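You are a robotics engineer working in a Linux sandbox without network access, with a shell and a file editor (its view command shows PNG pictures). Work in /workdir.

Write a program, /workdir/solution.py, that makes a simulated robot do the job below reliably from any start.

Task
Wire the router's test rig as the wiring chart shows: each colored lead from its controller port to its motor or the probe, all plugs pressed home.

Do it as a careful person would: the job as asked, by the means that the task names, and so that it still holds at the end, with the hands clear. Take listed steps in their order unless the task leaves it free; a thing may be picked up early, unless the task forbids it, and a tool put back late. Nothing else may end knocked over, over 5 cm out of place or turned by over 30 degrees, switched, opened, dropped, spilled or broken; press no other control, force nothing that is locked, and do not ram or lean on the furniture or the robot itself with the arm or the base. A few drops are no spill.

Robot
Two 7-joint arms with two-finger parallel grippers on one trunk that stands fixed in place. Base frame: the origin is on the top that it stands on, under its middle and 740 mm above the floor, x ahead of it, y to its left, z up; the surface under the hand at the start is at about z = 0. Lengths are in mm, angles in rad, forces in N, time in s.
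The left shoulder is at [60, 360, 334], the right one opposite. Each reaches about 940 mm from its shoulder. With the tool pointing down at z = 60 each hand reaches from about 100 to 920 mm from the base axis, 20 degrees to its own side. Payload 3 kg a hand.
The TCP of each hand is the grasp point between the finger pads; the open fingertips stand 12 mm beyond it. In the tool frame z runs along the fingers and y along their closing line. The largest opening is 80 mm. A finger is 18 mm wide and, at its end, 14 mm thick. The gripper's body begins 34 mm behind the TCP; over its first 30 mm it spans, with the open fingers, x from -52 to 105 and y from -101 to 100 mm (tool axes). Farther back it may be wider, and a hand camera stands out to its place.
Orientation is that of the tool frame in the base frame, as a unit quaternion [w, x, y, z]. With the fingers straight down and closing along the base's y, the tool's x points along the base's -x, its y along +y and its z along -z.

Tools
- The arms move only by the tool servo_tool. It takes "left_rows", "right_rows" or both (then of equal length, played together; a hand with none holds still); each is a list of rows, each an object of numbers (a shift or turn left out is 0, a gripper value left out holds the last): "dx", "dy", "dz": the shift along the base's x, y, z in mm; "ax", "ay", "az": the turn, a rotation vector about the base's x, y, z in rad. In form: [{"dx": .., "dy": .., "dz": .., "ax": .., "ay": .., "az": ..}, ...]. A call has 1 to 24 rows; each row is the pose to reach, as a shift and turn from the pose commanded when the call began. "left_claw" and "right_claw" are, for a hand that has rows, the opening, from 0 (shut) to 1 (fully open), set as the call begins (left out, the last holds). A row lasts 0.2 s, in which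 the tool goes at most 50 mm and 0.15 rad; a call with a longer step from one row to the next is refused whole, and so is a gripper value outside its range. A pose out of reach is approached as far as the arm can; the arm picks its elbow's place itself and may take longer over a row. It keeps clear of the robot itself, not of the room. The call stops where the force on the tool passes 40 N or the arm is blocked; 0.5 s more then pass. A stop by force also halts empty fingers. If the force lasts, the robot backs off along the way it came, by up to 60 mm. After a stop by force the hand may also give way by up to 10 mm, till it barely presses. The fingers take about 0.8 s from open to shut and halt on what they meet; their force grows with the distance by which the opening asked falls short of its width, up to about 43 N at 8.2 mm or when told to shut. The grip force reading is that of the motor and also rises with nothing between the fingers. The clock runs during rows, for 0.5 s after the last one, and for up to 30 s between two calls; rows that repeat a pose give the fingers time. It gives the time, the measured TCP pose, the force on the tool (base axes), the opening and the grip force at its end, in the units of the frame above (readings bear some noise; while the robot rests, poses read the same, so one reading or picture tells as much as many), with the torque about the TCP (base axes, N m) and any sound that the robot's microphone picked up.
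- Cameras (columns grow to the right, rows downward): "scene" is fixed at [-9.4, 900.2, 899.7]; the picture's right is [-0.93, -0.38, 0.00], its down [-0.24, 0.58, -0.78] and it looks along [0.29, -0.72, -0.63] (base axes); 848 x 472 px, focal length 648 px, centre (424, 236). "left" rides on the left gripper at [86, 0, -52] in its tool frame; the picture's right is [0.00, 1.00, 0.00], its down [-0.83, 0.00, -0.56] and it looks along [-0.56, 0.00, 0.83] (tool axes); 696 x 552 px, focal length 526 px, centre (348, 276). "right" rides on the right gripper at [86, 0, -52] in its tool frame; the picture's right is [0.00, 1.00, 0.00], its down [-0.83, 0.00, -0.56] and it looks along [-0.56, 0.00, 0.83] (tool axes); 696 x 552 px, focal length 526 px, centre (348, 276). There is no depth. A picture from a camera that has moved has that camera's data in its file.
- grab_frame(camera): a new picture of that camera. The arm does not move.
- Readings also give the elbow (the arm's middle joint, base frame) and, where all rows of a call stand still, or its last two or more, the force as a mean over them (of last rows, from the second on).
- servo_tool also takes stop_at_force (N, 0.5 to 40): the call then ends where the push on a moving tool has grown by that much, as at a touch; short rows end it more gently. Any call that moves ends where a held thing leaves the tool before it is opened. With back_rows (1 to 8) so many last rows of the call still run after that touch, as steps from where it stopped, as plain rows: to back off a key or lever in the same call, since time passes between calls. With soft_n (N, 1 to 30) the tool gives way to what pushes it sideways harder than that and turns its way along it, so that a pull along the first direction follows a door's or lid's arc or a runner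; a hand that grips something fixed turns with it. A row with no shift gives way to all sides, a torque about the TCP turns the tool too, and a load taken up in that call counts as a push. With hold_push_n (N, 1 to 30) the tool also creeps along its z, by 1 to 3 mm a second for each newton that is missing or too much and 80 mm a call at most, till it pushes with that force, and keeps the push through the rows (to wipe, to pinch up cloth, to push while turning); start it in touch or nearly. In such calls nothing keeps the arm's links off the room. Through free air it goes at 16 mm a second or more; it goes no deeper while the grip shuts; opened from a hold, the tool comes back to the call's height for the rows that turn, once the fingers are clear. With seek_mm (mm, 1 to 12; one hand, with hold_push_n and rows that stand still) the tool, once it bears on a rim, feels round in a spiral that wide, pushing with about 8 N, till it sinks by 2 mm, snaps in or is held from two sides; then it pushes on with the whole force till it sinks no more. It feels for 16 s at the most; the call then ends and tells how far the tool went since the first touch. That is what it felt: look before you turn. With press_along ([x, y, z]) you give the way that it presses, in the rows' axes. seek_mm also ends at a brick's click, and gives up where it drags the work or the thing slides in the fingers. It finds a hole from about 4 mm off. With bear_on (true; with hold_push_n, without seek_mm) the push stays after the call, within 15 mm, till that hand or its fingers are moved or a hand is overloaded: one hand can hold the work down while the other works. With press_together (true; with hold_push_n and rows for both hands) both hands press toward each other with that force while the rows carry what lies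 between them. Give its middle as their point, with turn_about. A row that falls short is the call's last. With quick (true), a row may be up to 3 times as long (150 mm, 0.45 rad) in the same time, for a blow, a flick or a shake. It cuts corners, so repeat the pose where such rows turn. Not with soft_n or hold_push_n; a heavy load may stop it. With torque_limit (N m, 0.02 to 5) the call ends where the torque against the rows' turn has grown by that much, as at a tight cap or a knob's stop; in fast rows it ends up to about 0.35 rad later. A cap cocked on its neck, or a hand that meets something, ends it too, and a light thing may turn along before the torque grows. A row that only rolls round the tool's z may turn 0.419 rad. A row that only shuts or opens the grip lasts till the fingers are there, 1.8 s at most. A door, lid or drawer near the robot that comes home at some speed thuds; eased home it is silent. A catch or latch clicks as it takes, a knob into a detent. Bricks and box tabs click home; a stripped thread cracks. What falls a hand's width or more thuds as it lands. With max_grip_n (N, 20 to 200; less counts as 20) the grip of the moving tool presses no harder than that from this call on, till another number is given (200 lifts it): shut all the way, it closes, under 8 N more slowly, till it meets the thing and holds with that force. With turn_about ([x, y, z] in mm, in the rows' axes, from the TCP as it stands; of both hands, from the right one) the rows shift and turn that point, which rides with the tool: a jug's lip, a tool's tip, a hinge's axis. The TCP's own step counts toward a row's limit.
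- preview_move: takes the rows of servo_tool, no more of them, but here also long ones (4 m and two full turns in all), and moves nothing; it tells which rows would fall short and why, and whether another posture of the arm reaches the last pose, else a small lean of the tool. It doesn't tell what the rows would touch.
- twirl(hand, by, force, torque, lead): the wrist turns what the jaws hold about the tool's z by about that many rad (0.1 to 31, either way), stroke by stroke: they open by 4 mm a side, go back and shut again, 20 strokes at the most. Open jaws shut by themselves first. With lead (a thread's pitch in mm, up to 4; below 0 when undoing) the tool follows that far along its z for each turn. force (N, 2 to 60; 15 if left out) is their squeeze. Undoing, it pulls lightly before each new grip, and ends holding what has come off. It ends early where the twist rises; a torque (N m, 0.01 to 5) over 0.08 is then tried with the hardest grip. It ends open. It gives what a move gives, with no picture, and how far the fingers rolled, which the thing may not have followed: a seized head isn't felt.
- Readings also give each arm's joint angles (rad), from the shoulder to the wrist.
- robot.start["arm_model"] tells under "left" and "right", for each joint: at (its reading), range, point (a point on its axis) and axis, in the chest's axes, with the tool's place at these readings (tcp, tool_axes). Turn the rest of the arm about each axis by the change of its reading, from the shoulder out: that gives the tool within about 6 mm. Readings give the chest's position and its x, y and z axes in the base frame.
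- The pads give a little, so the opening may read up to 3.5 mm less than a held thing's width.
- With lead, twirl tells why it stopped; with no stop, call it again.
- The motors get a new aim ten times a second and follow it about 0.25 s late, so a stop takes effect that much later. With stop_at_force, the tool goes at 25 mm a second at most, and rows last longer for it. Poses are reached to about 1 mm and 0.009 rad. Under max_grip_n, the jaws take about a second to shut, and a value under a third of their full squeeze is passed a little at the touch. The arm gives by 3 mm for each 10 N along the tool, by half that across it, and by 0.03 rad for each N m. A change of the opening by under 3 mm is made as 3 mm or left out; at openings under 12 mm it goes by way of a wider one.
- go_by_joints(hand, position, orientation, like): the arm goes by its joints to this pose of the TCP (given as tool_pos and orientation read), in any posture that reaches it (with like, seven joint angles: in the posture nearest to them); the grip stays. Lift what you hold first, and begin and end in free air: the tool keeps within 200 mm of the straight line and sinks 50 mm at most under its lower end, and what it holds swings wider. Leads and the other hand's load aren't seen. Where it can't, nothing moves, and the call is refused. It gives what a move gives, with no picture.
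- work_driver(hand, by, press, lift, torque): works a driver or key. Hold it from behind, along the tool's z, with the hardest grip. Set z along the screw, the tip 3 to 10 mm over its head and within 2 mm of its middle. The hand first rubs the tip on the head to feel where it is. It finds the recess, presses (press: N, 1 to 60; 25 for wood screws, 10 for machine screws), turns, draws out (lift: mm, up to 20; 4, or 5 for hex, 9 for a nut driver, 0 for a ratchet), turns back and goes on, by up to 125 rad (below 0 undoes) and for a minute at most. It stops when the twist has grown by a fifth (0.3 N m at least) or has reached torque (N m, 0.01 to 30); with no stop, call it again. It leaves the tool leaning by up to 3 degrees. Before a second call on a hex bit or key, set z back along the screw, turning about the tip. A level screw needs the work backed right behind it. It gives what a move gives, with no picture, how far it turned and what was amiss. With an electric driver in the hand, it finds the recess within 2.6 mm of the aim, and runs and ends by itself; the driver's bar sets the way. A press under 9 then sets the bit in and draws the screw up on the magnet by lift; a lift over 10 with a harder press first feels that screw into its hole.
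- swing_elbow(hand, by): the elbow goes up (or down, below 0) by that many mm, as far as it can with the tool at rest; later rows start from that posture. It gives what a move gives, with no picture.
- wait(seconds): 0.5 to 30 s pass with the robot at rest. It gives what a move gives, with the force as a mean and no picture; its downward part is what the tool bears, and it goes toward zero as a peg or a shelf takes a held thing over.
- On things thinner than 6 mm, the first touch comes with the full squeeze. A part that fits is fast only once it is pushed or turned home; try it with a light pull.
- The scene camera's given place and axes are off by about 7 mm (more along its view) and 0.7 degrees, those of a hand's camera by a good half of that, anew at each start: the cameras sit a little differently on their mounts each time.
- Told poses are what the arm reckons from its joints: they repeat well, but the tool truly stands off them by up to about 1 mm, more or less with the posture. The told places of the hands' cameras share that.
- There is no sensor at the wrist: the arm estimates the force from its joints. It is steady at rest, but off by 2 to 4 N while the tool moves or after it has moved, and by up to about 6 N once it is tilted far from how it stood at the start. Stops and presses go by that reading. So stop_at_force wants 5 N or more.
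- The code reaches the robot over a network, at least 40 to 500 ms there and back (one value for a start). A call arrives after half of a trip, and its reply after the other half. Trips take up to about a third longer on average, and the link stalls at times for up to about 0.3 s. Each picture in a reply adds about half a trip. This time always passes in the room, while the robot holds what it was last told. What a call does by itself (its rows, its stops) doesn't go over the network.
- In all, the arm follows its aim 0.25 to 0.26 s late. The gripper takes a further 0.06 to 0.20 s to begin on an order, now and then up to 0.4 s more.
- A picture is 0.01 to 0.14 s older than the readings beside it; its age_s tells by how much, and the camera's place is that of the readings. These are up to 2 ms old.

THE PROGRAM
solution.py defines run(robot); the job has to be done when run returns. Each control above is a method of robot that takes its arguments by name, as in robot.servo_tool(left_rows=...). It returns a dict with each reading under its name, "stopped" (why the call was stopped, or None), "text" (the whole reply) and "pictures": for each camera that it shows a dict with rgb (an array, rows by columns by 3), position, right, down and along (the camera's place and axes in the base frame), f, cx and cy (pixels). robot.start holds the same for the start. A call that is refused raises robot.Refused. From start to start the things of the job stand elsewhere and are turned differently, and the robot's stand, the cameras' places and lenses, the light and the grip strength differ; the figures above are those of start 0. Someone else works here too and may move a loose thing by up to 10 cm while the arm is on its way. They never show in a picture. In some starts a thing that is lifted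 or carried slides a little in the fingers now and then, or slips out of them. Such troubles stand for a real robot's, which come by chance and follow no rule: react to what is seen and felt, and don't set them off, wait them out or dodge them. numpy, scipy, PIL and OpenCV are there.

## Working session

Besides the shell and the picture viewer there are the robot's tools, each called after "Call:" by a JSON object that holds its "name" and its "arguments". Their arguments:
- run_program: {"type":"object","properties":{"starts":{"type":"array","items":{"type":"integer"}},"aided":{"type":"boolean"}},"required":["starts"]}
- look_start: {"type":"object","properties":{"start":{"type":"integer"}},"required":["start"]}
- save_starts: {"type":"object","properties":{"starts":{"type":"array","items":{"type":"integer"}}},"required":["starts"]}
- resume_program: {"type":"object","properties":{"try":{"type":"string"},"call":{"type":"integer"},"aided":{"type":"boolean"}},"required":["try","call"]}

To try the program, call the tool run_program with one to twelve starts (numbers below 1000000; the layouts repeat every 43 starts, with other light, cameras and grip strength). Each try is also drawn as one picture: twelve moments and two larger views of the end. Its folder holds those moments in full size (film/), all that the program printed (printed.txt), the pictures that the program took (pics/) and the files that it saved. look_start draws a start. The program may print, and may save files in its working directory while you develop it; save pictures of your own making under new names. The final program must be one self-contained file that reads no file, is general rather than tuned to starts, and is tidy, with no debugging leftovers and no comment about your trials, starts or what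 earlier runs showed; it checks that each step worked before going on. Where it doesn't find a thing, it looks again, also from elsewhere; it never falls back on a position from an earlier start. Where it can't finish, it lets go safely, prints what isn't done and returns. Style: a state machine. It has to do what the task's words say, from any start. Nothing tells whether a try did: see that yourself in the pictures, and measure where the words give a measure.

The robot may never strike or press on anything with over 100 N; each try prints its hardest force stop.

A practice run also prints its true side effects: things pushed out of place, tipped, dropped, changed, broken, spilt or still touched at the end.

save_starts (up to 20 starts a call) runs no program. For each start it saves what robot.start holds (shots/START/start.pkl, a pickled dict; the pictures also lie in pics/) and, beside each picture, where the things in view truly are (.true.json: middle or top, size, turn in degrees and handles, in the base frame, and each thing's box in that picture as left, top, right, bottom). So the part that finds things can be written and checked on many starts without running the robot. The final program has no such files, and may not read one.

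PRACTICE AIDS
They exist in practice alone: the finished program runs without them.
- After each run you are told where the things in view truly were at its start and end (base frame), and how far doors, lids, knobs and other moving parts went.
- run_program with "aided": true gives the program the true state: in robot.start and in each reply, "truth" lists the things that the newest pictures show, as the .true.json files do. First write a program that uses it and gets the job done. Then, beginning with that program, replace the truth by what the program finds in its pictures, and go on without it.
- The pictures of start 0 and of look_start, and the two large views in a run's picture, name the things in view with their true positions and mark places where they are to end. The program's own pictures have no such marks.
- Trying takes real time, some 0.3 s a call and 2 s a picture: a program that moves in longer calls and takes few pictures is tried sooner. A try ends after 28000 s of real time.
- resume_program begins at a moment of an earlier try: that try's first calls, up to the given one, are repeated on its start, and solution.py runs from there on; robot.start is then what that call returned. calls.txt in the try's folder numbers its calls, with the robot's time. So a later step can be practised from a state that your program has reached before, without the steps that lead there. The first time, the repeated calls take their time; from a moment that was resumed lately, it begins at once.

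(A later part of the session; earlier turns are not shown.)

```bash
cd /workdir; cat dev/src/a_head.py dev/src/b_camera.py dev/src/c_rig.py
```

```text
"""Wire the router's test rig: each lead from its controller port to its motor or the probe.

Both hand cameras are first calibrated on the sockets' white rims, which also locates the sockets.
Then one plug after the other is found, gripped by its sides, measured in the hand and pressed home.
A plug that lies where the hand has no room for that grip is first moved to a free place.
Lengths are in mm, angles in rad, forces in N; poses are in the base frame.
"""
import copy
import heapq
import itertools
from collections import Counter
from dataclasses import dataclass, field, replace
from enum import Enum, auto
from functools import cache, cached_property, partial

import cv2
import numpy as np
from scipy.ndimage import map_coordinates
from scipy.sparse.csgraph import dijkstra, minimum_spanning_tree
from scipy.spatial import KDTree
from scipy.spatial.transform import Rotation

CHART = {"red": "X", "green": "Y", "blue": "Z", "yellow": "PROBE"}
# Hue, its tolerance (degrees) and the least saturation of each lead.
TINTS = {"red": (2, 18, 0.33), "green": (138, 35, 0.25), "blue": (222, 22, 0.3), "yellow": (46, 10, 0.47)}
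HANDS = {"left": 1, "right": -1}
UP = np.array([0.0, 0.0, 1.0])

# The rig. Depths count from the plane of the sockets.
SOCKET_HEIGHT = 46.0
RIM = np.array([28.9, 21.2])
BOARD_LEDGE, BOARD_HEIGHT, BOARD_DEPTH = 5.0, 14.0, 125.0
CONTROLLER_TOP, DEVICE_TOP = 88.0, 79.0

# The plugs, measured from the middle of the colored body.
BODY = np.array([32.0, 19.7, 15.0])
NOSE_TIP = 26.0
SEATED_DEPTH = 17.0
SEATED_BOXES = np.array([([-37, -12, -9], [0, 12, 9]), ([-60, -4, -8], [0, 4, 4])])
CABLE, LEAD_SPAN = 5.0, 600.0

# How far a fit may shift a plug along its own axes and turn it about them.
FAR_SLACK = np.array([8.0, 8.0, 1.0, 0.05, 0.05, 0.4])
NEAR_SLACK = np.array([8.0, 8.0, 4.0, 0.2, 0.1, 0.4])
HELD_SLACK = np.array([5.0, 1.0, 4.0, 0.03, 0.12, 0.03])
SEATED_SLACK = np.array([6.0, 2.0, 0.3, 0.01, 0.02, 0.03])

# The hands.
PAD_SQUASH = 1.0
CAMERA = np.array([86.0, 0.0, -52.0])
WRIST = 207.0
CARRY_HEIGHT = 80.0
CORRIDOR = 380.0


def unit(v):
    return np.asarray(v, float) / np.linalg.norm(v, axis=-1, keepdims=True)


def turn(axis, angle):
    return cv2.Rodrigues(unit(axis) * angle)[0]


def rotvec(matrix):
    return Rotation.from_matrix(matrix).as_rotvec()


def wrap(angle):
    return (angle + np.pi) % (2 * np.pi) - np.pi


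def level(heading):
    return np.stack([np.cos(heading), np.sin(heading), 0 * heading], -1)


def tool_axes(heading, lean):
    """Fingers down, the camera on the side of `heading`, the fingertips leaning that way by `lean`."""
    return turn(UP, heading) @ turn([0, 1, 0], -lean) @ np.diag([1.0, -1.0, -1.0])


def leant(axes, more):
    return axes @ turn([0, 1, 0], more)


def raised(pose, height):
    return np.array([*pose[0][:2], max(pose[0][2], height)]), pose[1]


def best_first(options, weigh):
    """Yield (cost, result) pairs, the cheapest first, weighing no more of the options than that takes.

    `options` are (cost so far, option) pairs. `weigh(option)` gives (further cost, result), or None to rule it out.
    """
    heap = sorted((cost, number, False, option) for number, (cost, option) in enumerate(options))
    while heap:
        cost, number, is_weighed, item = heapq.heappop(heap)
        if is_weighed:
            yield cost, item
        elif outcome := weigh(item):
            heapq.heappush(heap, (cost + outcome[0], number, True, outcome[1]))


def robust_fit(errors, slack, tolerances, weight=1.0):
    """The change, of about `slack` at most, that brings the bulk of `errors(change)` near zero."""
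    change = np.zeros(len(slack))
    for tolerance in tolerances:
        error = errors(change)
        slopes = np.column_stack([errors(change + step) - error for step in np.diag(slack) / 500]) * 500
        weighted = slopes.T * weight / (tolerance ** 2 + error ** 2)
        change -= slack * np.linalg.solve(weighted @ slopes + np.eye(len(slack)), weighted @ error + change / slack)
    return change


# ---------------------------------------------------------------- cameras

class View:
    """A picture with its camera's pose."""

    def __init__(self, picture):
        self.rgb = np.asarray(picture["rgb"])
        self.focal = picture["f"]
        self.centre = np.array([picture["cx"], picture["cy"]])
        self.position = np.array(picture["position"])
        self.axes = np.column_stack([picture["right"], picture["down"], picture["along"]])

    def corrected(self, mount):
        """The view with the camera's error taken out: a shift in mm and a turn in mrad, in its own axes."""
        view = copy.copy(self)
        view.position = self.position + self.axes @ mount[:3]
        view.axes = self.axes @ Rotation.from_rotvec(mount[3:] / 1000).as_matrix()
        return view

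    def project(self, points):
        local = (np.asarray(points) - self.position) @ self.axes
        return self.centre + self.focal * local[..., :2] / np.maximum(local[..., 2:], 1.0)

    def scale(self, point):
        """Pixels for each mm at that point."""
        return self.focal / np.linalg.norm(point - self.position)

    def rays(self, pixels):
        flat = (np.asarray(pixels) - self.centre) / self.focal
        return np.concatenate([flat, np.ones(flat.shape[:-1] + (1,))], -1) @ self.axes.T

    def on_plane(self, pixels, point, normal):
        rays = self.rays(pixels)
        return self.position + rays * (((point - self.position) @ normal) / (rays @ normal))[..., None]

    def at_height(self, pixels, z):
        return self.on_plane(pixels, z * UP, UP)

    def holds(self, pixels, margin=0):
        return np.all((pixels > margin) & (pixels < np.array(self.rgb.shape[1::-1]) - margin), -1)

    def shows(self, points, margin=0):
        return self.holds(self.project(points), margin)

    @cached_property
    def grey(self):
        return self.rgb.astype(np.float32).mean(2)

    @cached_property
    def hsv(self):
        """Hue, saturation and value, with the color cast taken out by the pale surfaces."""
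        rgb = cv2.GaussianBlur(self.rgb.astype(np.float32), (0, 0), 0.6)
        some = rgb[::4, ::4].reshape(-1, 3)
        top = some.max(1)
        pale = some[(top > 0.5 * np.percentile(top, 80)) & (top < 250) & (some.min(1) > 0.68 * top)]
        cast = np.median(pale / pale.mean(1, keepdims=True), 0) if len(pale) > 100 else np.ones(3, np.float32)
        return cv2.cvtColor(np.minimum(rgb / cast / 255, 1), cv2.COLOR_RGB2HSV)

    @cached_property
    def brightness(self):
        return self.hsv[..., 2] / np.percentile(self.hsv[::4, ::4, 2], 70)

    @cached_property
    def chroma(self):
        return self.hsv[..., 1] * self.brightness

    @cached_property
    def masks(self):
        hue, saturation = self.hsv[..., 0], self.hsv[..., 1]
        masks = {color: (np.abs((hue - middle + 180) % 360 - 180) < spread) & (saturation > least) & (self.chroma > 0.09)
                 for color, (middle, spread, least) in TINTS.items()}
        return {color: cv2.medianBlur(mask.astype(np.uint8), 3) for color, mask in masks.items()}

    @cached_property
    def any_color(self):
        return np.bitwise_or.reduce(list(self.masks.values()))


def sample(image, pixels, order=1):
    return map_coordinates(image, [pixels[..., 1] - 0.5, pixels[..., 0] - 0.5], order=order, mode="nearest")


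def falling_edges(image, pixels, normals, reach):
    """Offsets along `normals` at which `image` falls most steeply."""
    steps = np.arange(-reach - 2, reach + 2.01, 0.5)
    profile = sample(image, pixels[:, None] + steps[None, :, None] * normals[:, None])
    slope = -np.gradient(profile, axis=1)
    peak = slope[:, 4:-4].argmax(1) + 4
    top = slope[np.arange(len(peak)), peak]
    near = np.abs(steps[None] - steps[peak][:, None]) < 2.1
    weight = np.clip(slope - 0.35 * top[:, None], 0, None) * near + 1e-9 * near
    return (weight * steps).sum(1) / weight.sum(1)


# ---------------------------------------------------------------- the rig

@dataclass(eq=False)
class Socket:
    """`depths` tells how deep each camera saw the plug sit after it had been pressed home."""
    label: str
    on_controller: bool
    point: np.ndarray
    filled: bool = False
    depths: dict = field(default_factory=dict)

    @property
    def color(self):
        return next(color for color, label in CHART.items() if label == self.label)

    @property
    def name(self):
        if self.on_controller:
            return f"the controller's {self.label} port"
        return "the probe" if self.label == "PROBE" else f"the {self.label} motor"


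@dataclass
class Rim:
    """A socket's white rim in one picture: its rough middle, pixels on its edges and the side of each."""
    hand: str
    view: View
    middle: np.ndarray
    pixels: np.ndarray
    sides: np.ndarray


def find_rims(hand, view):
    smooth = cv2.GaussianBlur(view.grey, (0, 0), 0.7)
    rims = []
    for threshold in range(45, 225, 12):
        contours, tree = cv2.findContours((smooth > threshold).astype(np.uint8), cv2.RETR_CCOMP,
                                          cv2.CHAIN_APPROX_NONE)
        for contour, links in zip(contours, tree[0] if contours else []):
            if links[3] >= 0 or links[2] < 0 or not 50 < len(contour) < 900:
                continue
            pixels = contour[:, 0] + 0.5
            rays = unit(view.rays(pixels))
            if rays[:, 0].min() < 0.2 or rays[:, 2].max() > -0.2:
                continue
            outline = view.on_plane(pixels, view.at_height(pixels.mean(0), SOCKET_HEIGHT), level(0.0))
            size = np.ptp(outline[:, 1:], axis=0)
            middle = (outline.max(0) + outline.min(0)) / 2
            if (np.abs(size / RIM - 1).max() < 0.2 and view.shows(outline, 6).all()
                    and cv2.contourArea(outline[:, 1:].astype(np.float32)) > 0.88 * size.prod()
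                    and all(np.linalg.norm(middle - rim.middle) > 15 for rim in rims)):
                rims.append(Rim(hand, view, middle, *rim_edges(view, middle, size)))
    return rims


def rim_edges(view, middle, size):
    run = np.linspace(-1, 1, 8)[:, None]
    sides = np.repeat([[1, 0], [-1, 0], [0, 1], [0, -1]], len(run), axis=0).astype(float)
    along = np.abs(sides[:, ::-1])
    points = middle + np.pad(sides * size / 2 + along * np.tile(run, (4, 1)) * (size / 2 - 4.5), ((0, 0), (1, 0)))
    pixels = view.project(points)
    normals = unit(view.project(points + np.pad(along, ((0, 0), (1, 0)))) - pixels)[:, ::-1] * [1, -1]
    outward = view.project(points + np.pad(sides, ((0, 0), (1, 0)))) - pixels
    normals *= np.sign((outward * normals).sum(1))[:, None]
    return pixels + falling_edges(view.grey, pixels, normals, 3)[:, None] * normals, sides


def read_label(view, point, across):
    """How well each label fits the socket at `point`: a round hole is a probe's, the others bear a letter."""
    def patch(half_width, low, high, step):
        u, v = np.meshgrid(np.linspace(half_width, -half_width, 40), np.arange(high, low, -step))
        return sample(view.grey, view.project(point + u[..., None] * across + v[..., None] * UP))

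    face = patch(12, -1.5, 1.5, 0.5).mean(0)
    if face[9:12].mean() + face[28:31].mean() > face[18:22].mean() + face[:2].mean():
        return {"PROBE": 1.0}
    strokes = {"X": [(0, 0, 1, 1), (1, 0, 0, 1)],
               "Y": [(0, 0, 0.5, 0.55), (1, 0, 0.5, 0.55), (0.5, 0.55, 0.5, 1)],
               "Z": [(0, 0, 1, 0), (1, 0, 0, 1), (0, 1, 1, 1)]}
    patches = [patch(0.9 * half, 18 - half, 30 + half, half / 20) for half in (7, 8, 9, 10)]
    scores = {}
    for letter, lines in strokes.items():
        drawn = np.zeros((40, 40), np.float32)
        for x0, y0, x1, y1 in (6 + 27 * np.array(lines)).round().astype(int).tolist():
            cv2.line(drawn, (x0, y0), (x1, y1), 1.0, 4)
        scores[letter] = max(0.0, *(cv2.matchTemplate(seen, drawn, cv2.TM_CCOEFF_NORMED).max() for seen in patches))
    return scores


def calibrate(rims, groups):
    """Fit both cameras' errors, the sockets' plane and each group's place in it to the rims' edges.

    Returns the cameras' errors, the plane's origin and heading, the sockets' points and each rim's misfit.
    """
    pixels, sides = np.array([r.pixels for r in rims]), np.array([r.sides for r in rims])
    places, told = np.array([r.view.position for r in rims]), np.array([r.view.axes for r in rims])
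    rays = np.array([r.view.rays(r.pixels) @ r.view.axes for r in rims])
    camera = np.array([list(HANDS).index(r.hand) for r in rims])
    middles = np.array([r.middle for r in rims])
    sight = middles - places
    scale = np.array([r.view.focal for r in rims]) / np.linalg.norm(sight, axis=1)
    scale = scale[:, None] * np.where(sides[..., 0] != 0, 1.0, np.hypot(*unit(sight)[:, :2].T)[:, None])
    rough = np.array([middles[groups == g, 1].mean() for g in range(groups.max() + 1)])

    def layout(x):
        origin, heading = np.array([np.median(middles[:, 0]) + x[12], 0, 0]), x[14] / 1000
        points = origin + (rough + x[16:])[:, None] * level(heading + np.pi / 2) + (SOCKET_HEIGHT + x[13]) * UP
        return x[:12].reshape(2, 6), origin, heading, points

    def errors(x):
        mounts, _, heading, points = layout(x)
        axes = turn(UP, heading)
        eyes = (places + np.einsum("nij,nj->ni", told, mounts[camera, :3]) - points[groups]) @ axes
        ways = rays @ (told @ Rotation.from_rotvec(mounts[:, 3:] / 1000).as_matrix()[camera]).transpose(0, 2, 1) @ axes
        hits = eyes[:, None, 1:] - ways[..., 1:] * eyes[:, None, :1] / ways[..., :1]
        return (((hits * sides).sum(2) - np.abs(sides) @ RIM / 2) * scale - x[15]).ravel()

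    slack = np.concatenate([np.tile([6, 6, 8, 9, 9, 9], 2), [20, 0.15, 30, 0.5], np.full(len(rough), 20)])
    fit = robust_fit(errors, slack, np.geomspace(10, 0.4, 12), 0.2)
    return *layout(fit), np.sqrt((errors(fit).reshape(pixels.shape[:2]) ** 2).mean(1))


def in_groups(rims):
    """The rims that lie in the common plane, sorted along it, and the number of the socket that each shows."""
    face = np.median([rim.middle[0] for rim in rims])
    rims = sorted((rim for rim in rims if abs(rim.middle[0] - face) < 45), key=lambda rim: rim.middle[1])
    return rims, np.concatenate([[0], np.cumsum(np.diff([rim.middle[1] for rim in rims]) > 20)])


class Rig:
    """The sockets with their labels, and the errors of the hand cameras."""

    def __init__(self, rims):
        rims, groups = in_groups(rims)
        misfit = calibrate(rims, groups)[-1]
        rims, groups = in_groups([rim for rim, e in zip(rims, misfit) if e <= max(1.0, np.median(misfit))])
        mounts, self.origin, self.heading, points, _ = calibrate(rims, groups)
        self.mounts, self.axes = dict(zip(HANDS, mounts)), turn(UP, self.heading)
        self.sightings = {hand: len({id(rim.view) for rim in rims if rim.hand == hand}) for hand in HANDS}
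        self.sockets = []
        for g, point in enumerate(points):
            votes = Counter()
            for rim in itertools.compress(rims, groups == g):
                scores = read_label(rim.view.corrected(self.mounts[rim.hand]), point, self.axes[:, 1])
                votes.update({label: score ** 4 for label, score in scores.items()})
            in_row = np.sum(np.linalg.norm(points - point, axis=1) < 70) > 1
            self.sockets.append(Socket(votes.most_common(1)[0][0], bool(in_row), point))

    @property
    def complete(self):
        found = sorted((s.label, s.on_controller) for s in self.sockets)
        wanted = sorted(itertools.product(CHART.values(), (False, True)))
        return found == wanted and min(self.sightings.values()) >= 4

    def local(self, points):
        """Depth behind the sockets' plane, place along the rig, height."""
        return (np.asarray(points) - self.origin) @ self.axes

    def seated(self, socket):
        """The plug as it sits when it is home."""
        return Plug(socket.color, socket.point - SEATED_DEPTH * self.axes[:, 0], self.axes)

    @cached_property
    def controller(self):
        return np.mean([socket.point for socket in self.sockets if socket.on_controller], axis=0)

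    def plugged(self, color):
        return [socket for socket in self.sockets if socket.color == color and socket.filled]

    def free(self, color):
        return [socket for socket in self.sockets if socket.color == color and not socket.filled]

    @cached_property
    def housings(self):
        """Boxes in the rig's axes, as rows of (low corner, high corner)."""
        ports = [self.local(socket.point)[1] for socket in self.sockets if socket.on_controller]
        devices = [self.local(socket.point)[1] for socket in self.sockets if not socket.on_controller]
        return np.array([([0, min(ports) - 31, 0], [BOARD_DEPTH, max(ports) + 31, CONTROLLER_TOP]),
                         *(([0, y - 32, 0], [BOARD_DEPTH, y + 32, DEVICE_TOP]) for y in devices)])

    @cached_property
    def surroundings(self):
        """Boxes round the board, the narrow gaps between the housings and whatever stands behind them."""
        low, high = self.housings[:, 0, 1].min(), self.housings[:, 1, 1].max()
        return np.array([([-BOARD_LEDGE, low - 15, 0], [BOARD_DEPTH, high + 15, BOARD_HEIGHT]),
                         ([0, low, 0], [BOARD_DEPTH, high, DEVICE_TOP]),
                         ([BOARD_DEPTH, -2000, 0], [2000, 2000, 300])])

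    def blocks(self):
        """Boxes round the housings and the plugs in them."""
        return np.concatenate([self.housings, *(SEATED_BOXES + self.local(s.point) for s in self.sockets if s.filled)])

    def clearance(self, points):
        """How far the nearest of the points is from the rig, up to 30 mm."""
        local = self.local(points)
        local = local[local[:, 0] > SEATED_BOXES.min() - 30, None]
        low, high = np.concatenate([self.blocks(), self.surroundings]).transpose(1, 0, 2)
        return np.maximum(low - local, local - high).max(2).min(initial=30)

    def hides(self, eye, points):
        """For each point, whether a block lies between it and the eye."""
        eye = self.local(eye)
        ways = self.local(points) - eye + 1e-9
        hidden = np.zeros(len(ways), bool)
        for low, high in self.blocks():
            first, last = (low - eye) / ways, (high - eye) / ways
            hidden |= np.minimum(first, last).max(1) < np.minimum(np.maximum(first, last).min(1), 1)
        return hidden
```

```bash
cd /workdir; cat dev/src/d_plugs.py dev/src/e_arm.py
```

```text
# ---------------------------------------------------------------- the leads

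def rings(*sections):
    """Points round the x axis, for each (x, radius)."""
    circle = level(np.linspace(0, 2 * np.pi, 24, endpoint=False))[:, :2]
    return np.array([[x, *(radius * spoke)] for x, radius in sections for spoke in circle])


def box(low, high, radius=0.0):
    """Points that span a box with rounded edges."""
    spokes = unit(np.array([s for s in itertools.product((0, 1, 2), repeat=3) if sum(s) == 2]))
    middle, half = np.add(high, low) / 2, np.subtract(high, low) / 2
    return np.unique([middle + np.array(signs) * (half - radius + radius * spoke)
                      for signs in itertools.product((1, -1), repeat=3) for spoke in spokes], axis=0)


FLAT_BODY = box(-BODY / 2, BODY / 2, 2.0)
ROUND_BODY = rings((-16, 7.42), (16, 7.42))
FLAT_NOSE = box([16, -7.25, -4.25], [NOSE_TIP - 1, 7.25, 4.25])
ROUND_NOSE = rings((16, 2.7), (23, 2.7), (25, 1.5))
TAIL = rings((-16, 4.7), (-28, 3.2))
FOOTPRINT = np.array([[x, y, 7.5] for x in np.arange(-27.5, 26, 2.5) for y in np.arange(-10, 11, 2.5)
                      if abs(x) < 17 or abs(y) < 6])


@dataclass(eq=False)
class Plug:
    """A plug's pose: its x points to the nose, its z away from the side that it lies on.

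    A flat plug is `on_edge` if that is a narrow side, and `covered` if another cable runs over it.
    """
    color: str
    centre: np.ndarray
    axes: np.ndarray
    on_edge: bool = False
    covered: bool = False
    score: float = 0.0

    @property
    def is_round(self):
        return CHART[self.color] == "PROBE"

    @property
    def width(self):
        return BODY[2] if self.is_round or self.on_edge else BODY[1]

    @property
    def height(self):
        return BODY[1] if self.on_edge else BODY[2]

    @property
    def heading(self):
        return np.arctan2(self.axes[1, 0], self.axes[0, 0])

    @property
    def pitch(self):
        return -np.arcsin(self.axes[2, 0])

    @property
    def body(self):
        return self.place(ROUND_BODY if self.is_round else FLAT_BODY[:, [0, 2, 1]] if self.on_edge else FLAT_BODY)

    @property
    def nose(self):
        return self.place(ROUND_NOSE if self.is_round else FLAT_NOSE[:, [0, 2, 1]] if self.on_edge else FLAT_NOSE)

    def place(self, points):
        return self.centre + np.asarray(points) @ self.axes.T

    def seen_from(self, position, axes):
        """The plug's pose in the frame of a tool."""
        return replace(self, centre=(self.centre - position) @ axes, axes=axes.T @ self.axes)

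    def carried_to(self, position, axes):
        """The other way round: where the held plug is when the tool is at that pose."""
        return replace(self, centre=position + axes @ self.centre, axes=axes @ self.axes)

    def moved(self, change):
        """Shifted and turned by `change`, which counts along and about the plug's own axes."""
        return replace(self, centre=self.place(change[:3]), axes=self.axes @ Rotation.from_rotvec(change[3:]).as_matrix())


def lying(color, point, heading, on_edge=False):
    return Plug(color, np.array([point[0], point[1], BODY[1 if on_edge else 2] / 2]), turn(UP, heading), on_edge)


def hull_of(view, points):
    pixels = view.project(points)
    return pixels[cv2.convexHull(pixels.astype(np.float32), returnPoints=False)[:, 0]]


def outside_hull(hull, pixels):
    """How far the pixels lie outside a convex outline (below zero inside it)."""
    normals = unit((np.roll(hull, -1, 0) - hull)[:, ::-1] * [1, -1])
    return (pixels @ normals.T - (hull * normals).sum(1)).max(1)


def outside_color(view, plug, pixels):
    """The same for the patch in which the plug shows its color: its body less the nose or tail in front of it."""
    distance = outside_hull(hull_of(view, plug.body), pixels)
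    ahead = (view.position - plug.centre) @ plug.axes[:, 0]
    if abs(ahead) > BODY[0] / 2:
        cover = plug.nose if ahead > 0 else plug.place(TAIL)
        distance = np.maximum(distance, -outside_hull(hull_of(view, cover), pixels))
    return distance


def color_share(view, plug, mask=None):
    """The share of that patch which does show the color, or else which lies in `mask`."""
    hull = hull_of(view, plug.body)
    pixels = np.stack(np.meshgrid(*np.linspace(hull.min(0), hull.max(0), 24).T), -1).reshape(-1, 2)
    pixels = pixels[(outside_color(view, plug, pixels) < 0) & view.holds(pixels)]
    return sample(view.masks[plug.color] if mask is None else mask, pixels, 0).mean() if len(pixels) > 30 else 0.0


def color_edges(view, guess, wanted):
    """Pixels on the outline of the plug's color, near where `guess` would show and `wanted` holds."""
    mask = view.masks[guess.color]
    contours = cv2.findContours(mask, cv2.RETR_LIST, cv2.CHAIN_APPROX_NONE)[0]
    pixels = np.vstack([np.zeros((0, 1, 2)), *contours])[:, 0] + 0.5
    near = outside_hull(hull_of(view, guess.body), pixels) < 8 * view.scale(guess.centre)
    pixels = pixels[view.holds(pixels, 4) & near & wanted(pixels)]
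    pixels = pixels[::1 + len(pixels) // 160]
    soft = cv2.GaussianBlur(mask.astype(np.float32), (0, 0), 1.5)
    normals = unit(1e-9 + np.stack([sample(soft, pixels - d) - sample(soft, pixels + d) for d in np.eye(2)], -1))
    chroma = view.chroma * cv2.dilate(mask, np.ones((7, 7), np.uint8)) * (mask | (view.any_color == 0))
    return pixels + falling_edges(chroma, pixels, normals, 2)[:, None] * normals


def is_bulky(view, plug, pixels):
    """Whether the pixels lie at a patch of the plug's color that is too thick for a cable."""
    scale = view.scale(plug.centre)
    core = cv2.distanceTransform(view.masks[plug.color], cv2.DIST_L2, 5) > 3.4 * scale
    return sample(cv2.distanceTransform((~core).astype(np.uint8), cv2.DIST_L2, 5), pixels) < 6.5 * scale


def is_beside(view, points, pixels):
    return outside_hull(hull_of(view, points), pixels) > 0


def fit_plug(view, guess, slack, wanted):
    """Fit the plug to the `wanted` part of its color's outline; `slack` tells how far it may be from `guess`."""
    pixels, scale = color_edges(view, guess, wanted), view.scale(guess.centre)
    if len(pixels) < 30:
        return replace(guess, score=0.0)
    fits = []
    for tolerances in (np.geomspace(2.0, 0.2, 12), np.geomspace(0.5, 0.2, 8)):
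        plug = guess.moved(robust_fit(lambda change: outside_color(view, guess.moved(change), pixels) / scale,
                                      slack, tolerances, 40 / len(pixels)))
        misfit = np.abs(outside_color(view, plug, pixels))
        on_outline = np.sum(misfit < 0.6 + 0.3 * scale) / (np.sum(misfit < 1 + 3 * scale) + 5)
        plug.score = color_share(view, plug) * on_outline
        fits.append(plug)
        if plug.score > 0.75:
            break
    return max(fits, key=lambda fit: fit.score)


def tail_evidence(view, plug):
    """How clearly the black tail, and then the cable, leave the plug's back end: from 0 to 1."""
    tail = view.project(plug.place([[x, y, 2] for x in (-21, -23, -25) for y in (-1, 1)]))
    cable = view.project(plug.place([[x, y, z] for x in (-33, -37) for y in (-3, 0, 3) for z in (0, -3)]))
    nose = view.project(plug.place([[x, 0, 2] for x in (21, 23, 25)]))
    dark = [np.clip(1.3 - 2 * sample(view.brightness, p), 0, 1) * (1 - sample(view.any_color, p, 0))
            for p in (tail, nose)]
    wired = min(1.0, 3 * sample(view.masks[plug.color], cable, 0).mean())
    return dark[0].mean() * (0.5 + 0.5 * wired) - 0.3 * dark[1].mean() + 0.1 * wired


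def find_plugs(view, color, allowed, slack):
    """The loose plugs of one color. They are the patches too thick for a cable, in the `allowed` pixels."""
    mask = view.masks[color] & allowed
    mask |= cv2.morphologyEx(mask, cv2.MORPH_CLOSE, np.ones((13, 13), np.uint8)) & view.any_color
    pixels = np.column_stack([columns, rows]) + 0.5
    depth = (view.at_height(pixels, BODY[2] / 2) - view.position) @ view.axes[:, 2]
    thick = np.zeros_like(mask)
    thick[rows, columns] = cv2.distanceTransform(mask, cv2.DIST_L2, 5)[rows, columns] * depth / view.focal > 5.3
    count, _, _, middles = cv2.connectedComponentsWithStats(thick)
    plugs = []
    for middle in middles[1:count]:
        fits = []
        for on_edge in (False, True):
            point = view.at_height(middle + 0.5, BODY[1 if on_edge else 2] / 2)
            guess = max((lying(color, point, h, on_edge) for h in np.linspace(-np.pi, np.pi, 36, endpoint=False)),
                        key=lambda p: tail_evidence(view, p) + color_share(view, p))
            fits.append(fit_plug(view, guess, slack, partial(is_bulky, view, guess)))
            if guess.is_round or fits[0].score > 0.88:
                break
        doubt = np.interp(view.scale(point), [1.5, 2.5], [0.24, 0.08])
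        plug = max(fits, key=lambda fit: fit.score - doubt * fit.on_edge)
        plug.score *= np.clip(0.2 + 1.6 * tail_evidence(view, plug), 0, 1)
        plug.covered = color_share(view, plug, view.any_color - view.masks[color]) > 0.06
        plugs.append(plug)
    return [plug for plug in plugs if plug.score > 0.15]


def depth_in_socket(view, seated):
    """How much deeper than `seated` a plug appears to sit, or None if there is none."""
    front = seated.place(box([12, -14, -9], [40, 14, 9]))
    plug = fit_plug(view, seated.moved([-3, 0, 0, 0, 0, 0]), SEATED_SLACK,
                    lambda pixels: is_bulky(view, seated, pixels) & is_beside(view, front, pixels))
    return (plug.centre - seated.centre) @ seated.axes[:, 0] if plug.score > 0.4 else None


def fit_held(view, expected):
    """The plug as it is seen between the fingers."""
    cable = expected.place(box([-60, -6, -3], [-25, 6, 6]))
    return fit_plug(view, expected, HELD_SLACK, partial(is_beside, view, cable))


class Scene:
    """The loose plugs and points on the cables that some views show on the table."""

    def __init__(self, views, rig, slack):
        self.rig = rig
        found, points = [], {color: [] for color in CHART}
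        for view in views:
            rows, columns = np.nonzero(view.any_color)
            spots = view.at_height(np.column_stack([columns, rows]) + 0.5, CABLE / 2)
            local = rig.local(spots)
            allowed = np.zeros_like(view.any_color)
            allowed[rows, columns] = (~rig.hides(view.position, spots) & (spots[:, 0] > 40)
                                      & (local[:, 0] < BOARD_DEPTH - 20) & (np.abs(spots[:, 1]) < 720))
            plugs = [plug for color in CHART for plug in find_plugs(view, color, allowed, slack)]
            for plug in plugs:
                plug.score *= 1.0 if view.shows(plug.place([[30, 0, 0], [-40, 0, 0]])).all() else 0.5
                outline = hull_of(view, plug.centre + 1.2 * (plug.body - plug.centre))
                own = cv2.fillConvexPoly(np.zeros_like(allowed), outline.astype(np.int32), 1) & view.masks[plug.color]
                allowed[own > 0] = 0
            found += plugs
            for color in CHART:
                points[color].append(spots[(view.masks[color] & allowed)[rows, columns] > 0])
        self.cables = {color: np.unique(np.round(np.vstack(p) / 2.5), axis=0) * 2.5 for color, p in points.items()}
        self.plugs, wanted = [], Counter(socket.color for socket in rig.sockets if not socket.filled)
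        for plug in sorted(found, key=lambda p: -p.score):
            same = self.of(plug.color)
            if len(same) < wanted[plug.color] and all(np.linalg.norm(p.centre - plug.centre) > 22 for p in same):
                self.plugs.append(plug)
        self.missing = [color for color in CHART if len(self.of(color)) < wanted[color]]

    def of(self, color):
        return [plug for plug in self.plugs if plug.color == color]

    def refine(self, near, point):
        """Take over what a closer look shows round that point."""
        def close(places):
            return np.linalg.norm((places - point)[..., :2], axis=-1) < 45

        self.plugs = ([plug for plug in self.plugs if not close(plug.centre)]
                      + [plug for plug in near.plugs if close(plug.centre)])
        for color, points in self.cables.items():
            self.cables[color] = np.vstack([points[~close(points)], near.cables[color][close(near.cables[color])]])

    def tops(self, color):
        """How high each point of a cable reaches: it rises toward the sockets that it hangs from."""
        tops = np.full(len(self.cables[color]), CABLE)
        for socket in self.rig.plugged(color):
            distance = np.linalg.norm(self.cables[color] - socket.point, axis=1)
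            tops = np.maximum(tops, np.interp(distance, [80, 185], [SOCKET_HEIGHT, CABLE]))
        return tops

    def obstacles(self, plug, but_cable=False):
        """Points on all else that lies about; their z is the height of its top."""
        parts = []
        for color, points in self.cables.items():
            distance = np.linalg.norm(points - plug.centre, axis=1)
            tops = np.maximum(self.tops(color), (plug.covered & (distance < 40)) * (plug.height + CABLE))
            wanted = np.full(len(points), True) if color != plug.color else (distance > 48) & (not but_cable)
            parts.append(np.column_stack([points[:, :2], tops])[wanted])
        parts += [other.place(FOOTPRINT) for other in self.plugs
                  if other.color != plug.color or np.linalg.norm(other.centre - plug.centre) > 22]
        return np.vstack(parts)

    def along_cable(self, color, start):
        """The cable's points and how far along it each is from `start`; stretches of it may be hidden."""
        points = np.vstack([start, self.cables[color]])
        tree = KDTree(points[:, :2])
        near, far = (tree.sparse_distance_matrix(tree, gap, output_type="coo_matrix").tocsr() for gap in (15, 110))
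        distance = dijkstra(near.maximum(minimum_spanning_tree(far)), directed=False, indices=0)
        return points[np.isfinite(distance)][1:], distance[np.isfinite(distance)][1:]

    def cable_at(self, color, point):
        """The cable's middle and heading at that point, or None where it is not one straight strand."""
        near = self.cables[color][np.linalg.norm(self.cables[color][:, :2] - point[:2], axis=1) < 15]
        if len(near) < 12:
            return None
        _, spread, ways = np.linalg.svd(near[:, :2] - near[:, :2].mean(0), full_matrices=False)
        return (near.mean(0), np.arctan2(ways[0, 1], ways[0, 0])) if spread[1] < 0.42 * spread[0] else None


# ---------------------------------------------------------------- arms

# How far the arm is kept unfolded on a route, in the order in which these are tried.
SPANS = (290, 340, 245)


@cache
def hand_shape(opening):
    palm = [(x * half, y * 101, z) for half, z in ((22, -34), (32, -52), (32, -80))
            for x in np.linspace(-1, 1, 9) for y in np.linspace(-1, 1, 19) if 1 in (abs(x), abs(y))]
    fittings = [(x, y, z) for y in (-26, 0, 26)
                for x, z in ((-52, -45), (-53, -62), (-53, -82), (-50, -105), (60, -56), (92, -49), (105, -66))]
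    fingers = [(x, side * (opening / 2 + y), z) for x in (-9, 9) for side in (-1, 1)
               for y, z in ((0, 12.5), (15, 12.5), (20, -6), (26, -25))]
    return np.array(palm + fittings + fingers)


def hand_points(pose, opening):
    """Points on the outside of the hand, at the pose and on the way down to it."""
    points = pose[0] + hand_shape(opening) @ pose[1].T
    return np.vstack([points + rise * UP for rise in (0, 14, 28)])


class Arm:
    """One arm: straight moves through waypoints, each a (position, axes) pair, and its camera."""

    def __init__(self, robot, hand):
        self.robot, self.hand, self.side = robot, hand, HANDS[hand]
        self.rig = None
        self.home = (np.array([415.0, 375.0 * self.side, 380.0]),
                     turn([1, 0, 0], -0.34 * self.side) @ tool_axes(0, 0.25))
        self.aside = np.array([400.0, 620.0 * self.side, 400.0]), tool_axes(0.65 * self.side, 0.1)
        self.home_joints = np.array([0.3, -0.85, -0.4, 2.7, 0.0, 1.0, -3.15])
        self.shoulder = (np.array(robot.start["chest position"])
                         + np.array(robot.start["chest axes"]).T @ robot.start["arm_model"][hand]["point"][1])
        self.note(robot.start)

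    def note(self, reply, aim=None):
        """Take over a reply's readings. Rows count from `self.aim`, the pose last commanded."""
        self.reply = reply
        w, x, y, z = reply[f"{self.hand}_orientation"]
        self.position = np.array(reply[f"{self.hand}_tool_pos"])
        self.axes = Rotation.from_quat([x, y, z, w]).as_matrix()
        self.force = np.array(reply[f"{self.hand}_contact_force"])
        self.width = reply[f"{self.hand}_grip_width"]
        self.joints = np.array(reply[f"{self.hand}_joint angles"])
        self.aim = aim if aim is not None and self.is_at(aim, 1.3, 0.012) else (self.position, self.axes)

    def is_at(self, pose, shift, angle):
        return (np.linalg.norm(self.position - pose[0]) < shift
                and np.linalg.norm(rotvec(self.axes @ pose[1].T)) < angle)

    def row(self, pose):
        values = np.concatenate([pose[0] - self.aim[0], rotvec(pose[1] @ self.aim[1].T)])
        return dict(zip(("dx", "dy", "dz", "ax", "ay", "az"), values.tolist()))

    def outward_heading(self, axes):
        """The tool's heading, counted toward the arm's own side and on round the back, as the wrist can turn."""
        return wrap(self.side * np.arctan2(axes[1, 0], axes[0, 0]) - 1.1) + 1.1

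    def swing(self, first, last):
        """How far the hand turns about the vertical from one pose to another."""
        return self.side * (self.outward_heading(last[1]) - self.outward_heading(first[1]))

    def between(self, first, last, share):
        """The pose part of the way from one pose to another."""
        swing = self.swing(first, last)
        tilt = rotvec(first[1].T @ turn(UP, -swing) @ last[1])
        return (first[0] + share * (last[0] - first[0]),
                turn(UP, share * swing) @ first[1] @ Rotation.from_rotvec(share * tilt).as_matrix())

    def steps(self, waypoints, stride):
        poses = []
        for first, last in zip([self.aim, *waypoints], waypoints):
            angle = 2 * np.linalg.norm(rotvec(self.between(first, last, 0.5)[1] @ first[1].T))
            count = int(np.ceil(max(np.linalg.norm(last[0] - first[0]) / stride, angle / 0.135, 0.5)))
            poses += [self.between(first, last, step / count) for step in range(1, count + 1)]
        return poses

    def span(self, pose):
        """How far the arm is unfolded at the pose, and the way from the shoulder to the wrist."""
        out = pose[0] - WRIST * pose[1][:, 2] - self.shoulder
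        return np.hypot(np.hypot(*out[:2]) - 88, out[2]), out

    def unfolded(self, pose, least):
        """The pose with the wrist leant and shifted outward till the arm spans `least`, and clear of the rig."""
        span, out = self.span(pose)
        if span >= least:
            return pose
        outward, tilt = unit(out * [1, 1, 0]), min((least - span) / WRIST, 0.4)
        position = pose[0] + (least - span - WRIST * tilt) * outward
        axes = turn(np.cross(UP, outward), tilt) @ pose[1]
        while self.rig.clearance(hand_points((position, axes), self.width)) < 20:
            position = position + 10 * UP
        return position, axes

    def route(self, stops, least):
        """Waypoints along the stops that bend round the shoulder where the arm would fold too far."""
        poses = [self.between(first, last, share) for first, last in zip(stops, stops[1:]) for share in (0, 1 / 3, 2 / 3)]
        return [self.unfolded(pose, least) for pose in poses + [stops[-1]]] + [stops[-1]]

    def servo(self, poses, opening=None, **options):
        if opening is not None:
            options[f"{self.hand}_claw"] = opening / 80
        self.note(self.robot.servo_tool(**{f"{self.hand}_rows": [self.row(p) for p in poses]}, **options), poses[-1])

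    @property
    def hindered(self):
        return bool(self.reply["stopped"]) or any("out of reach" in key for key in self.reply)

    def move(self, waypoints, stride=45.0, **options):
        """Returns whether the arm got through unhindered."""
        poses = self.steps(waypoints, stride)
        while poses:
            part, poses = poses[:20], poses[20:]
            self.servo(part, **options)
            if self.hindered:
                return False
            if poses:
                self.aim = part[-1]
        return True

    def shift(self, offset, **options):
        return self.move([(self.aim[0] + offset, self.aim[1])], **options)

    def touch_down(self, pose):
        """Go down to the pose gently. A stop counts as a touch only if a force remains or if it comes again."""
        for _ in range(3):
            self.aim, height = (self.position, self.axes), self.position[2]
            self.move([raised(pose, (height + pose[0][2]) / 2), pose], stride=2.7, stop_at_force=6)
            if self.position[2] < pose[0][2] + 1.5 or self.force[2] > 5 or self.position[2] > height - 1:
                break

    def grip(self, opening):
        self.servo([self.aim], opening)

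    def travel(self, stops, stride=45.0, **options):
        """Go through the stops, in free air, by the first route that the arm can follow."""
        route = next(filter(self.can_follow, (self.route([self.aim, *stops], least) for least in SPANS)), None)
        return route is not None and self.move(route, stride, **options)

    def gate(self, pose):
        """The place in the free corridor from which the hand goes down to that pose."""
        return np.array([np.clip(pose[0][0], CORRIDOR, self.home[0][0]), pose[0][1], max(pose[0][2], 190)]), pose[1]

    def climb(self):
        """Raise the hand by swinging the arm about its shoulder, which works even with the wrist at its end."""
        out, axes = self.position - self.shoulder, self.axes
        swings = [turn(np.cross(out, UP), angle) for angle in np.arange(0, 0.9, 0.1)]
        poses = [(self.shoulder + swing @ out, swing @ axes) for swing in swings]
        self.move([pose for pose in poses if pose[0][2] < 320], stride=25)

    def go_home(self):
        """Up, out into the corridor and home; by the joints if that fails or leaves the arm in an odd posture."""
        for _ in range(3):
            if self.position[2] < CARRY_HEIGHT - 5:
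                self.move([raised(self.aim, CARRY_HEIGHT)], stride=20)
            if not self.is_at(self.home, 10, 0.1) and not self.travel([self.gate(self.aim), self.home]):
                self.climb()
            if self.is_at(self.home, 10, 0.1) and np.abs(self.joints - self.home_joints).max() < 0.9:
                return True
            if self.position[2] > 200 and self.go_by_joints(self.home, self.home_joints):
                return True
        return self.is_at(self.home, 60, 0.4)

    def ease(self, pose):
        """Roughly how far the pose lies inside the arm's reach and away from the other arm's foot (mm)."""
        position, axes = pose
        span, out = self.span(pose)
        heading = self.outward_heading(axes)
        roll = heading - self.side * np.arctan2(out[1], out[0])
        apart = np.linalg.norm(([position, self.shoulder + out] - self.shoulder * [1, -1, 1])[:, :2], axis=1).min()
        return min(span - 190, 700 - span, apart - 195, 150 * min(roll + 0.45, 5.0 - roll, heading + 1.5, 3.8 - heading))

    def strain(self, pose):
        """What speaks against a pose that the arm can just reach, or only folded up."""
        ease = self.ease(pose)
        return max(0, 20 - ease) + max(0, 80 - ease) / 15 + max(0, 305 - self.span(pose)[0]) / 6

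    def can_follow(self, waypoints):
        try:
            reply = self.robot.preview_move(**{f"{self.hand}_rows": [self.row(p) for p in waypoints]})
        except self.robot.Refused:
            return False
        return "fall short" not in reply["text"]

    def go_by_joints(self, pose, like):
        x, y, z, w = Rotation.from_matrix(pose[1]).as_quat().tolist()
        try:
            self.note(self.robot.go_by_joints(hand=self.hand, position=pose[0].tolist(), orientation=[w, x, y, z],
                                              like=[float(j) for j in like]), pose)
        except self.robot.Refused:
            return False
        return self.is_at(pose, 10, 0.1)

    def look(self):
        view = View(self.robot.grab_frame(camera=self.hand)["pictures"][self.hand])
        return view.corrected(self.rig.mounts[self.hand]) if self.rig else view


def move_together(robot, goals):
    """Move both arms at once, each straight to its pose."""
    count = max(len(arm.steps([pose], 45.0)) for arm, pose in goals)
    starts = [arm.aim for arm, _ in goals]
    for first in range(0, count, 20):
        shares = np.arange(first + 1, min(first + 20, count) + 1) / count
        paths = [[arm.between(start, pose, share) for share in shares] for start, (arm, pose) in zip(starts, goals)]
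        reply = robot.servo_tool(**{f"{arm.hand}_rows": [arm.row(p) for p in path]
                                    for (arm, _), path in zip(goals, paths)})
        for (arm, _), path in zip(goals, paths):
            arm.note(reply, path[-1])
        if any(arm.hindered for arm, _ in goals):
            return False
    return True
```

```bash
cd /workdir; cat dev/build.sh dev/ed.py dev/t_plan.py dev/top.py dev/devlog.py dev/tail_log.py dev/lg.py
```

```text
#!/bin/bash
cd /workdir
cat dev/src/*.py > dev/core.py
if [ -n "$1" ]; then cat dev/core.py dev/devlog.py dev/tail_$1.py > solution.py; else cp dev/core.py solution.py; fi
python3 -m py_compile solution.py && echo built $(wc -l < solution.py)
def edit(name, *pairs):
    p='/workdir/dev/src/'+name; s=open(p).read()
    for old,new in pairs:
        if isinstance(old,tuple):
            a=s.index(old[0]); b=s.index(old[1],a) if old[1] else len(s); s=s[:a]+new+s[b:]
        else:
            assert s.count(old)==1,(name,old,s.count(old)); s=s.replace(old,new)
    open(p,'w').write(s)
"""t_plan.py RUN N [count]: plan offline on the survey pictures N, N+1"""
from t_seat import *
import time
class Rb: pass
def setup(run,n):
    R=[r for r in load(run) if r['n']>=n]; R=list(itertools.takewhile(lambda r:r['tag'] in('SURVEY','SEARCH'),itertools.dropwhile(lambda r:r['tag']!='SURVEY',R)))
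    rb=Rb(); rb.start=pickle.load(open('../shots/0/start.pkl','rb')); arms=[Arm(rb,h) for h in HANDS]; rig=load_rig(run)
    V=[View(r['pic']).corrected(rig.mounts[r['cam']]) for r in R]
    for a in arms: a.rig=rig
    for s in rig.sockets: s.filled=any(depth_in_socket(v,rig.seated(s)) is not None for v in V[:2] if v.shows(rig.seated(s).body,4).all())
    return Scene(V,rig,FAR_SLACK),Planner(arms,rig),V
def show(run,n,count):
    sc,P,V=setup(run,n); print(run,n,sc.missing,''.join(str(int(s.filled)) for s in P.rig.sockets)); t=time.time()
    for g,k,goals in itertools.islice(P.choices(sc),count):
        c,p=next(goals)
        print('  ',g.plug.color,g.plug.centre[:2].round(),'cov'*int(g.plug.covered),'edge'*g.plug.on_edge,k.label,'ctl'*k.on_controller,g.hold.name,g.roll or '',"back"*int(g.held.axes[0,0]<-.5),g.arm.hand,g.pose[0][:2].round(),round(g.cost),'->',p[0][:2].round(),round(c),'%.1fs'%(time.time()-t))
if __name__=='__main__':
    for a in sys.argv[2:]: show(a.split(':')[0],int(a.split(':')[1]),int(sys.argv[1]))
"""top.py RUN:N ... : top-down mosaic of the survey pair at/after call N"""
from t_seat import *
def top(run,n,k=0.62):
    rig=load_rig(run); R=[r for r in load(run) if r['tag']=='SURVEY']; R=[r for r in R if r['n']>=n][:2] or R[-2:]
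    X,Y=np.meshgrid(np.arange(560,60,-1/k),np.arange(620,-620,-1/k),indexing='ij'); P=np.stack([X,Y,0*X+5],-1); out=np.zeros(X.shape+(3,),np.uint8)
    for r in R:
        v=View(r['pic']).corrected(rig.mounts[r['cam']]); u=v.project(P).astype(np.float32)-.5
        im=cv2.remap(v.rgb,u[...,0],u[...,1],cv2.INTER_LINEAR); im=np.clip(im*(190/np.percentile(v.rgb,70)),0,255).astype(np.uint8); m=(Y*HANDS[r['cam']]>=-30*HANDS[r['cam']]); out[m]=im[m]
    return out,f"{run} {R[0]['n']}"
if __name__=='__main__':
    T=[top(a.split(':')[0],int(a.split(':')[1])) for a in sys.argv[1:]]
    sheet([t[0] for t in T],2,1,'g.png',[t[1] for t in T])

# ---- dev logging
import pickle as _pk, time as _time, builtins as _bi
np.set_printoptions(precision=2, suppress=True, linewidth=170)
_LOG = open('log.txt', 'w'); _SHOTS = []; _T0 = _time.time()
def log(*a):
    _LOG.write(' '.join(map(str, a)) + '\n'); _LOG.flush()
class Spy:
    def __init__(s, r): s.r = r; s.start = r.start; s.Refused = r.Refused; s.n = 0; s.last = r.start; s.truth = None; s.tag = ''
    def __getattr__(s, name):
        def f(**kw):
            s.n += 1
            try: r = getattr(s.r, name)(**kw)
            except s.Refused as e:
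                log('   #%d %s REFUSED %s' % (s.n, name, e)); raise
            if name == 'grab_frame':
                s.truth = r.get('truth'); c = kw['camera']
                p = dict(r['pictures'][c]); p['rgb'] = cv2.imencode('.png', np.asarray(p['rgb']))[1]
                rec = dict(n=s.n, cam=c, pic=p, truth=s.truth, tag=s.tag, state={k: v for k, v in s.last.items() if k.startswith(c + '_')})
                with open('shots.pkl', 'ab') as fh: _pk.dump(rec, fh)
                log('   #%d pic %s' % (s.n, c))
            elif name == 'preview_move': 'fall short' in r['text'] and log('   #%d preview' % s.n, r['text'][:170])
            else:
                s.last = r
                ex = {k: v for k, v in r.items() if k not in ('t', 'chest position', 'chest axes', 'pictures', 'text', 'stopped', 'truth') and not k.startswith(('stops so', 'left_', 'right_', 'left joints', 'right joints', 'stopped in'))}
                for h in ('left', 'right'):
                    if h + '_rows' in kw or kw.get('hand') == h:
                        log('   #%d %s t=%s %s n=%d' % (s.n, name[:5], r['t'], h[0], len(kw.get(h + '_rows', []))), r[h + '_tool_pos'], 'F', r[h + '_contact_force'], 'w', r[h + '_grip_width'], 'j', np.round(r[h + '_joint angles'], 1).tolist(), {k: v for k, v in kw.items() if k in ('hold_push_n', 'seek_mm', 'stop_at_force')} or '', (r['stopped'] or '')[:110], ex or '')
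            return r
        return f
MOST_ROUNDS = 28
def _pl(p): return '%s(%.1f,%.1f,%.1f h%.0f p%.2f r%.2f s%.2f%s)' % (p.color[0], *p.centre, np.degrees(p.heading), p.pitch, np.arctan2(p.axes[2, 1], p.axes[2, 2]), p.score, ' cov' * int(p.covered) + ' EDGE' * int(p.on_edge))
def _ps(p): return '%s(%d,%d h%.0f s%.1f%s)' % (p.color[0], *p.centre[:2], np.degrees(p.heading), p.score, ' cov' * int(p.covered) + ' EDGE' * int(p.on_edge))
def _truth(robot, color=None):
    return ' '.join('%s(%d,%d,%d h%d t%d)' % (t['name'][0], *t['centre'], (t['yaw'] + 270) % 360 - 180, t['tilt']) for t in robot.truth or [] if t['name'].endswith('plug') and (color is None or t['name'].startswith(color)))
def run(robot):
    robot = Spy(robot); drive(robot, Job(robot), State.LOCATE_RIG)
def drive(robot, job, state):
    import traceback
    trail = ['']; fail = job.failure
    def failure(*a):
        log('  FAILED in', state.name); trail[-1] += '!%s@%d' % (state.name[:4], robot.n); return fail(*a)
    job.failure = failure
    try:
        while state is not State.DONE:
            log('==', state.name, 'call', robot.n); robot.tag = state.name; t = _time.process_time()
            new = job.step(state); g = job.chosen
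            if _time.process_time() - t > 4: log('  cpu %.1f' % (_time.process_time() - t))
            if state is State.LOCATE_RIG and job.rig: log('  rig', job.rig.mounts, job.rig.origin, job.rig.heading, [(s.label, s.on_controller, s.point.round(1).tolist()) for s in job.rig.sockets]); _pk.dump(job.rig.mounts, open('mounts.pkl', 'wb')); _pk.dump({k: v if k != 'sockets' else [(s.label, s.on_controller, s.point) for s in v] for k, v in job.rig.__dict__.items()}, open('rig.pkl', 'wb'))
            if state in (State.SURVEY, State.SEARCH) and job.scene: log('  scene', *map(_ps, job.scene.plugs), job.scene.missing or '', 'filled', ''.join(str(int(s.filled)) for s in job.rig.sockets)); log('  truth', _truth(robot))
            if state is State.SEARCH: trail.append('?%s@%d' % (''.join(c[0] for c in job.scene.missing), robot.n))
            if state in (State.PLAN, State.INSPECT) and g: log('  grasp', g.hold.name, g.arm.hand, _pl(g.plug), g.pose[0], 'lean %.2f cost %.0f' % (g.lean, g.cost), '->', job.socket.name, _truth(robot, g.plug.color) if state is State.INSPECT else '')
            if state is State.PLAN and g: trail.append(g.plug.color[0] + (g.hold.name[0] if not g.roll else 'R%d' % g.roll) + 'b' * int(g.hold is Hold.SIDES and g.held.axes[0, 0] < 0) + 'x' * int(g.arm.side * g.pose[0][1] < 0) + 'e' * int(g.plug.on_edge and not g.roll))
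            if state is State.RESEAT: trail.append('RESEAT@%d' % robot.n)
            if state is State.MEASURE and job.held:
                a = job.arm; log('  held', _pl(job.held.carried_to(a.position, a.axes)), 'in tool', job.held.centre, 'was', g.held.centre, _truth(robot, g.plug.color))
            if state is State.PRESS: log('  depth %.1f' % job.nose_depth()); trail[-1] += '+' if job.socket.filled else '-@%d' % robot.n
            state = new
    except Exception:
        log(traceback.format_exc()); print(traceback.format_exc()[-600:])
    msg = ' '.join(trail) + ' | t=%s real %.0f' % (robot.last['t'], _time.time() - _T0)
    log('TRAIL', msg); print(msg)
#!/usr/bin/env python3
"""lg.py run from to [width]: log lines between call numbers, compact"""
import sys,re
run,a,b=sys.argv[1],int(sys.argv[2]),int(sys.argv[3]); w=int(sys.argv[4]) if len(sys.argv)>4 else 230; n=0
for l in open(f'/workdir/runs/{run}/log.txt'):
    m=re.match(r'\s+#(\d+)|== \w+ call (\d+)',l)
    if m: n=int(m.group(1) or m.group(2))
    if a<=n<=b and ' pic ' not in l:
        if len(sys.argv)<=5: l=re.sub(r' j \[[^\]]*\]','',l)
        l=l.replace('the force on the tool changed by as much as was asked','touch').replace('the commanded pose','cp').replace('servo ','').replace(', ',',')
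        if l.startswith('=='): print(l.split()[1],end=' '); continue
        print(l.strip()[:w*2 if l.startswith(('  scene','  truth')) else w])
```

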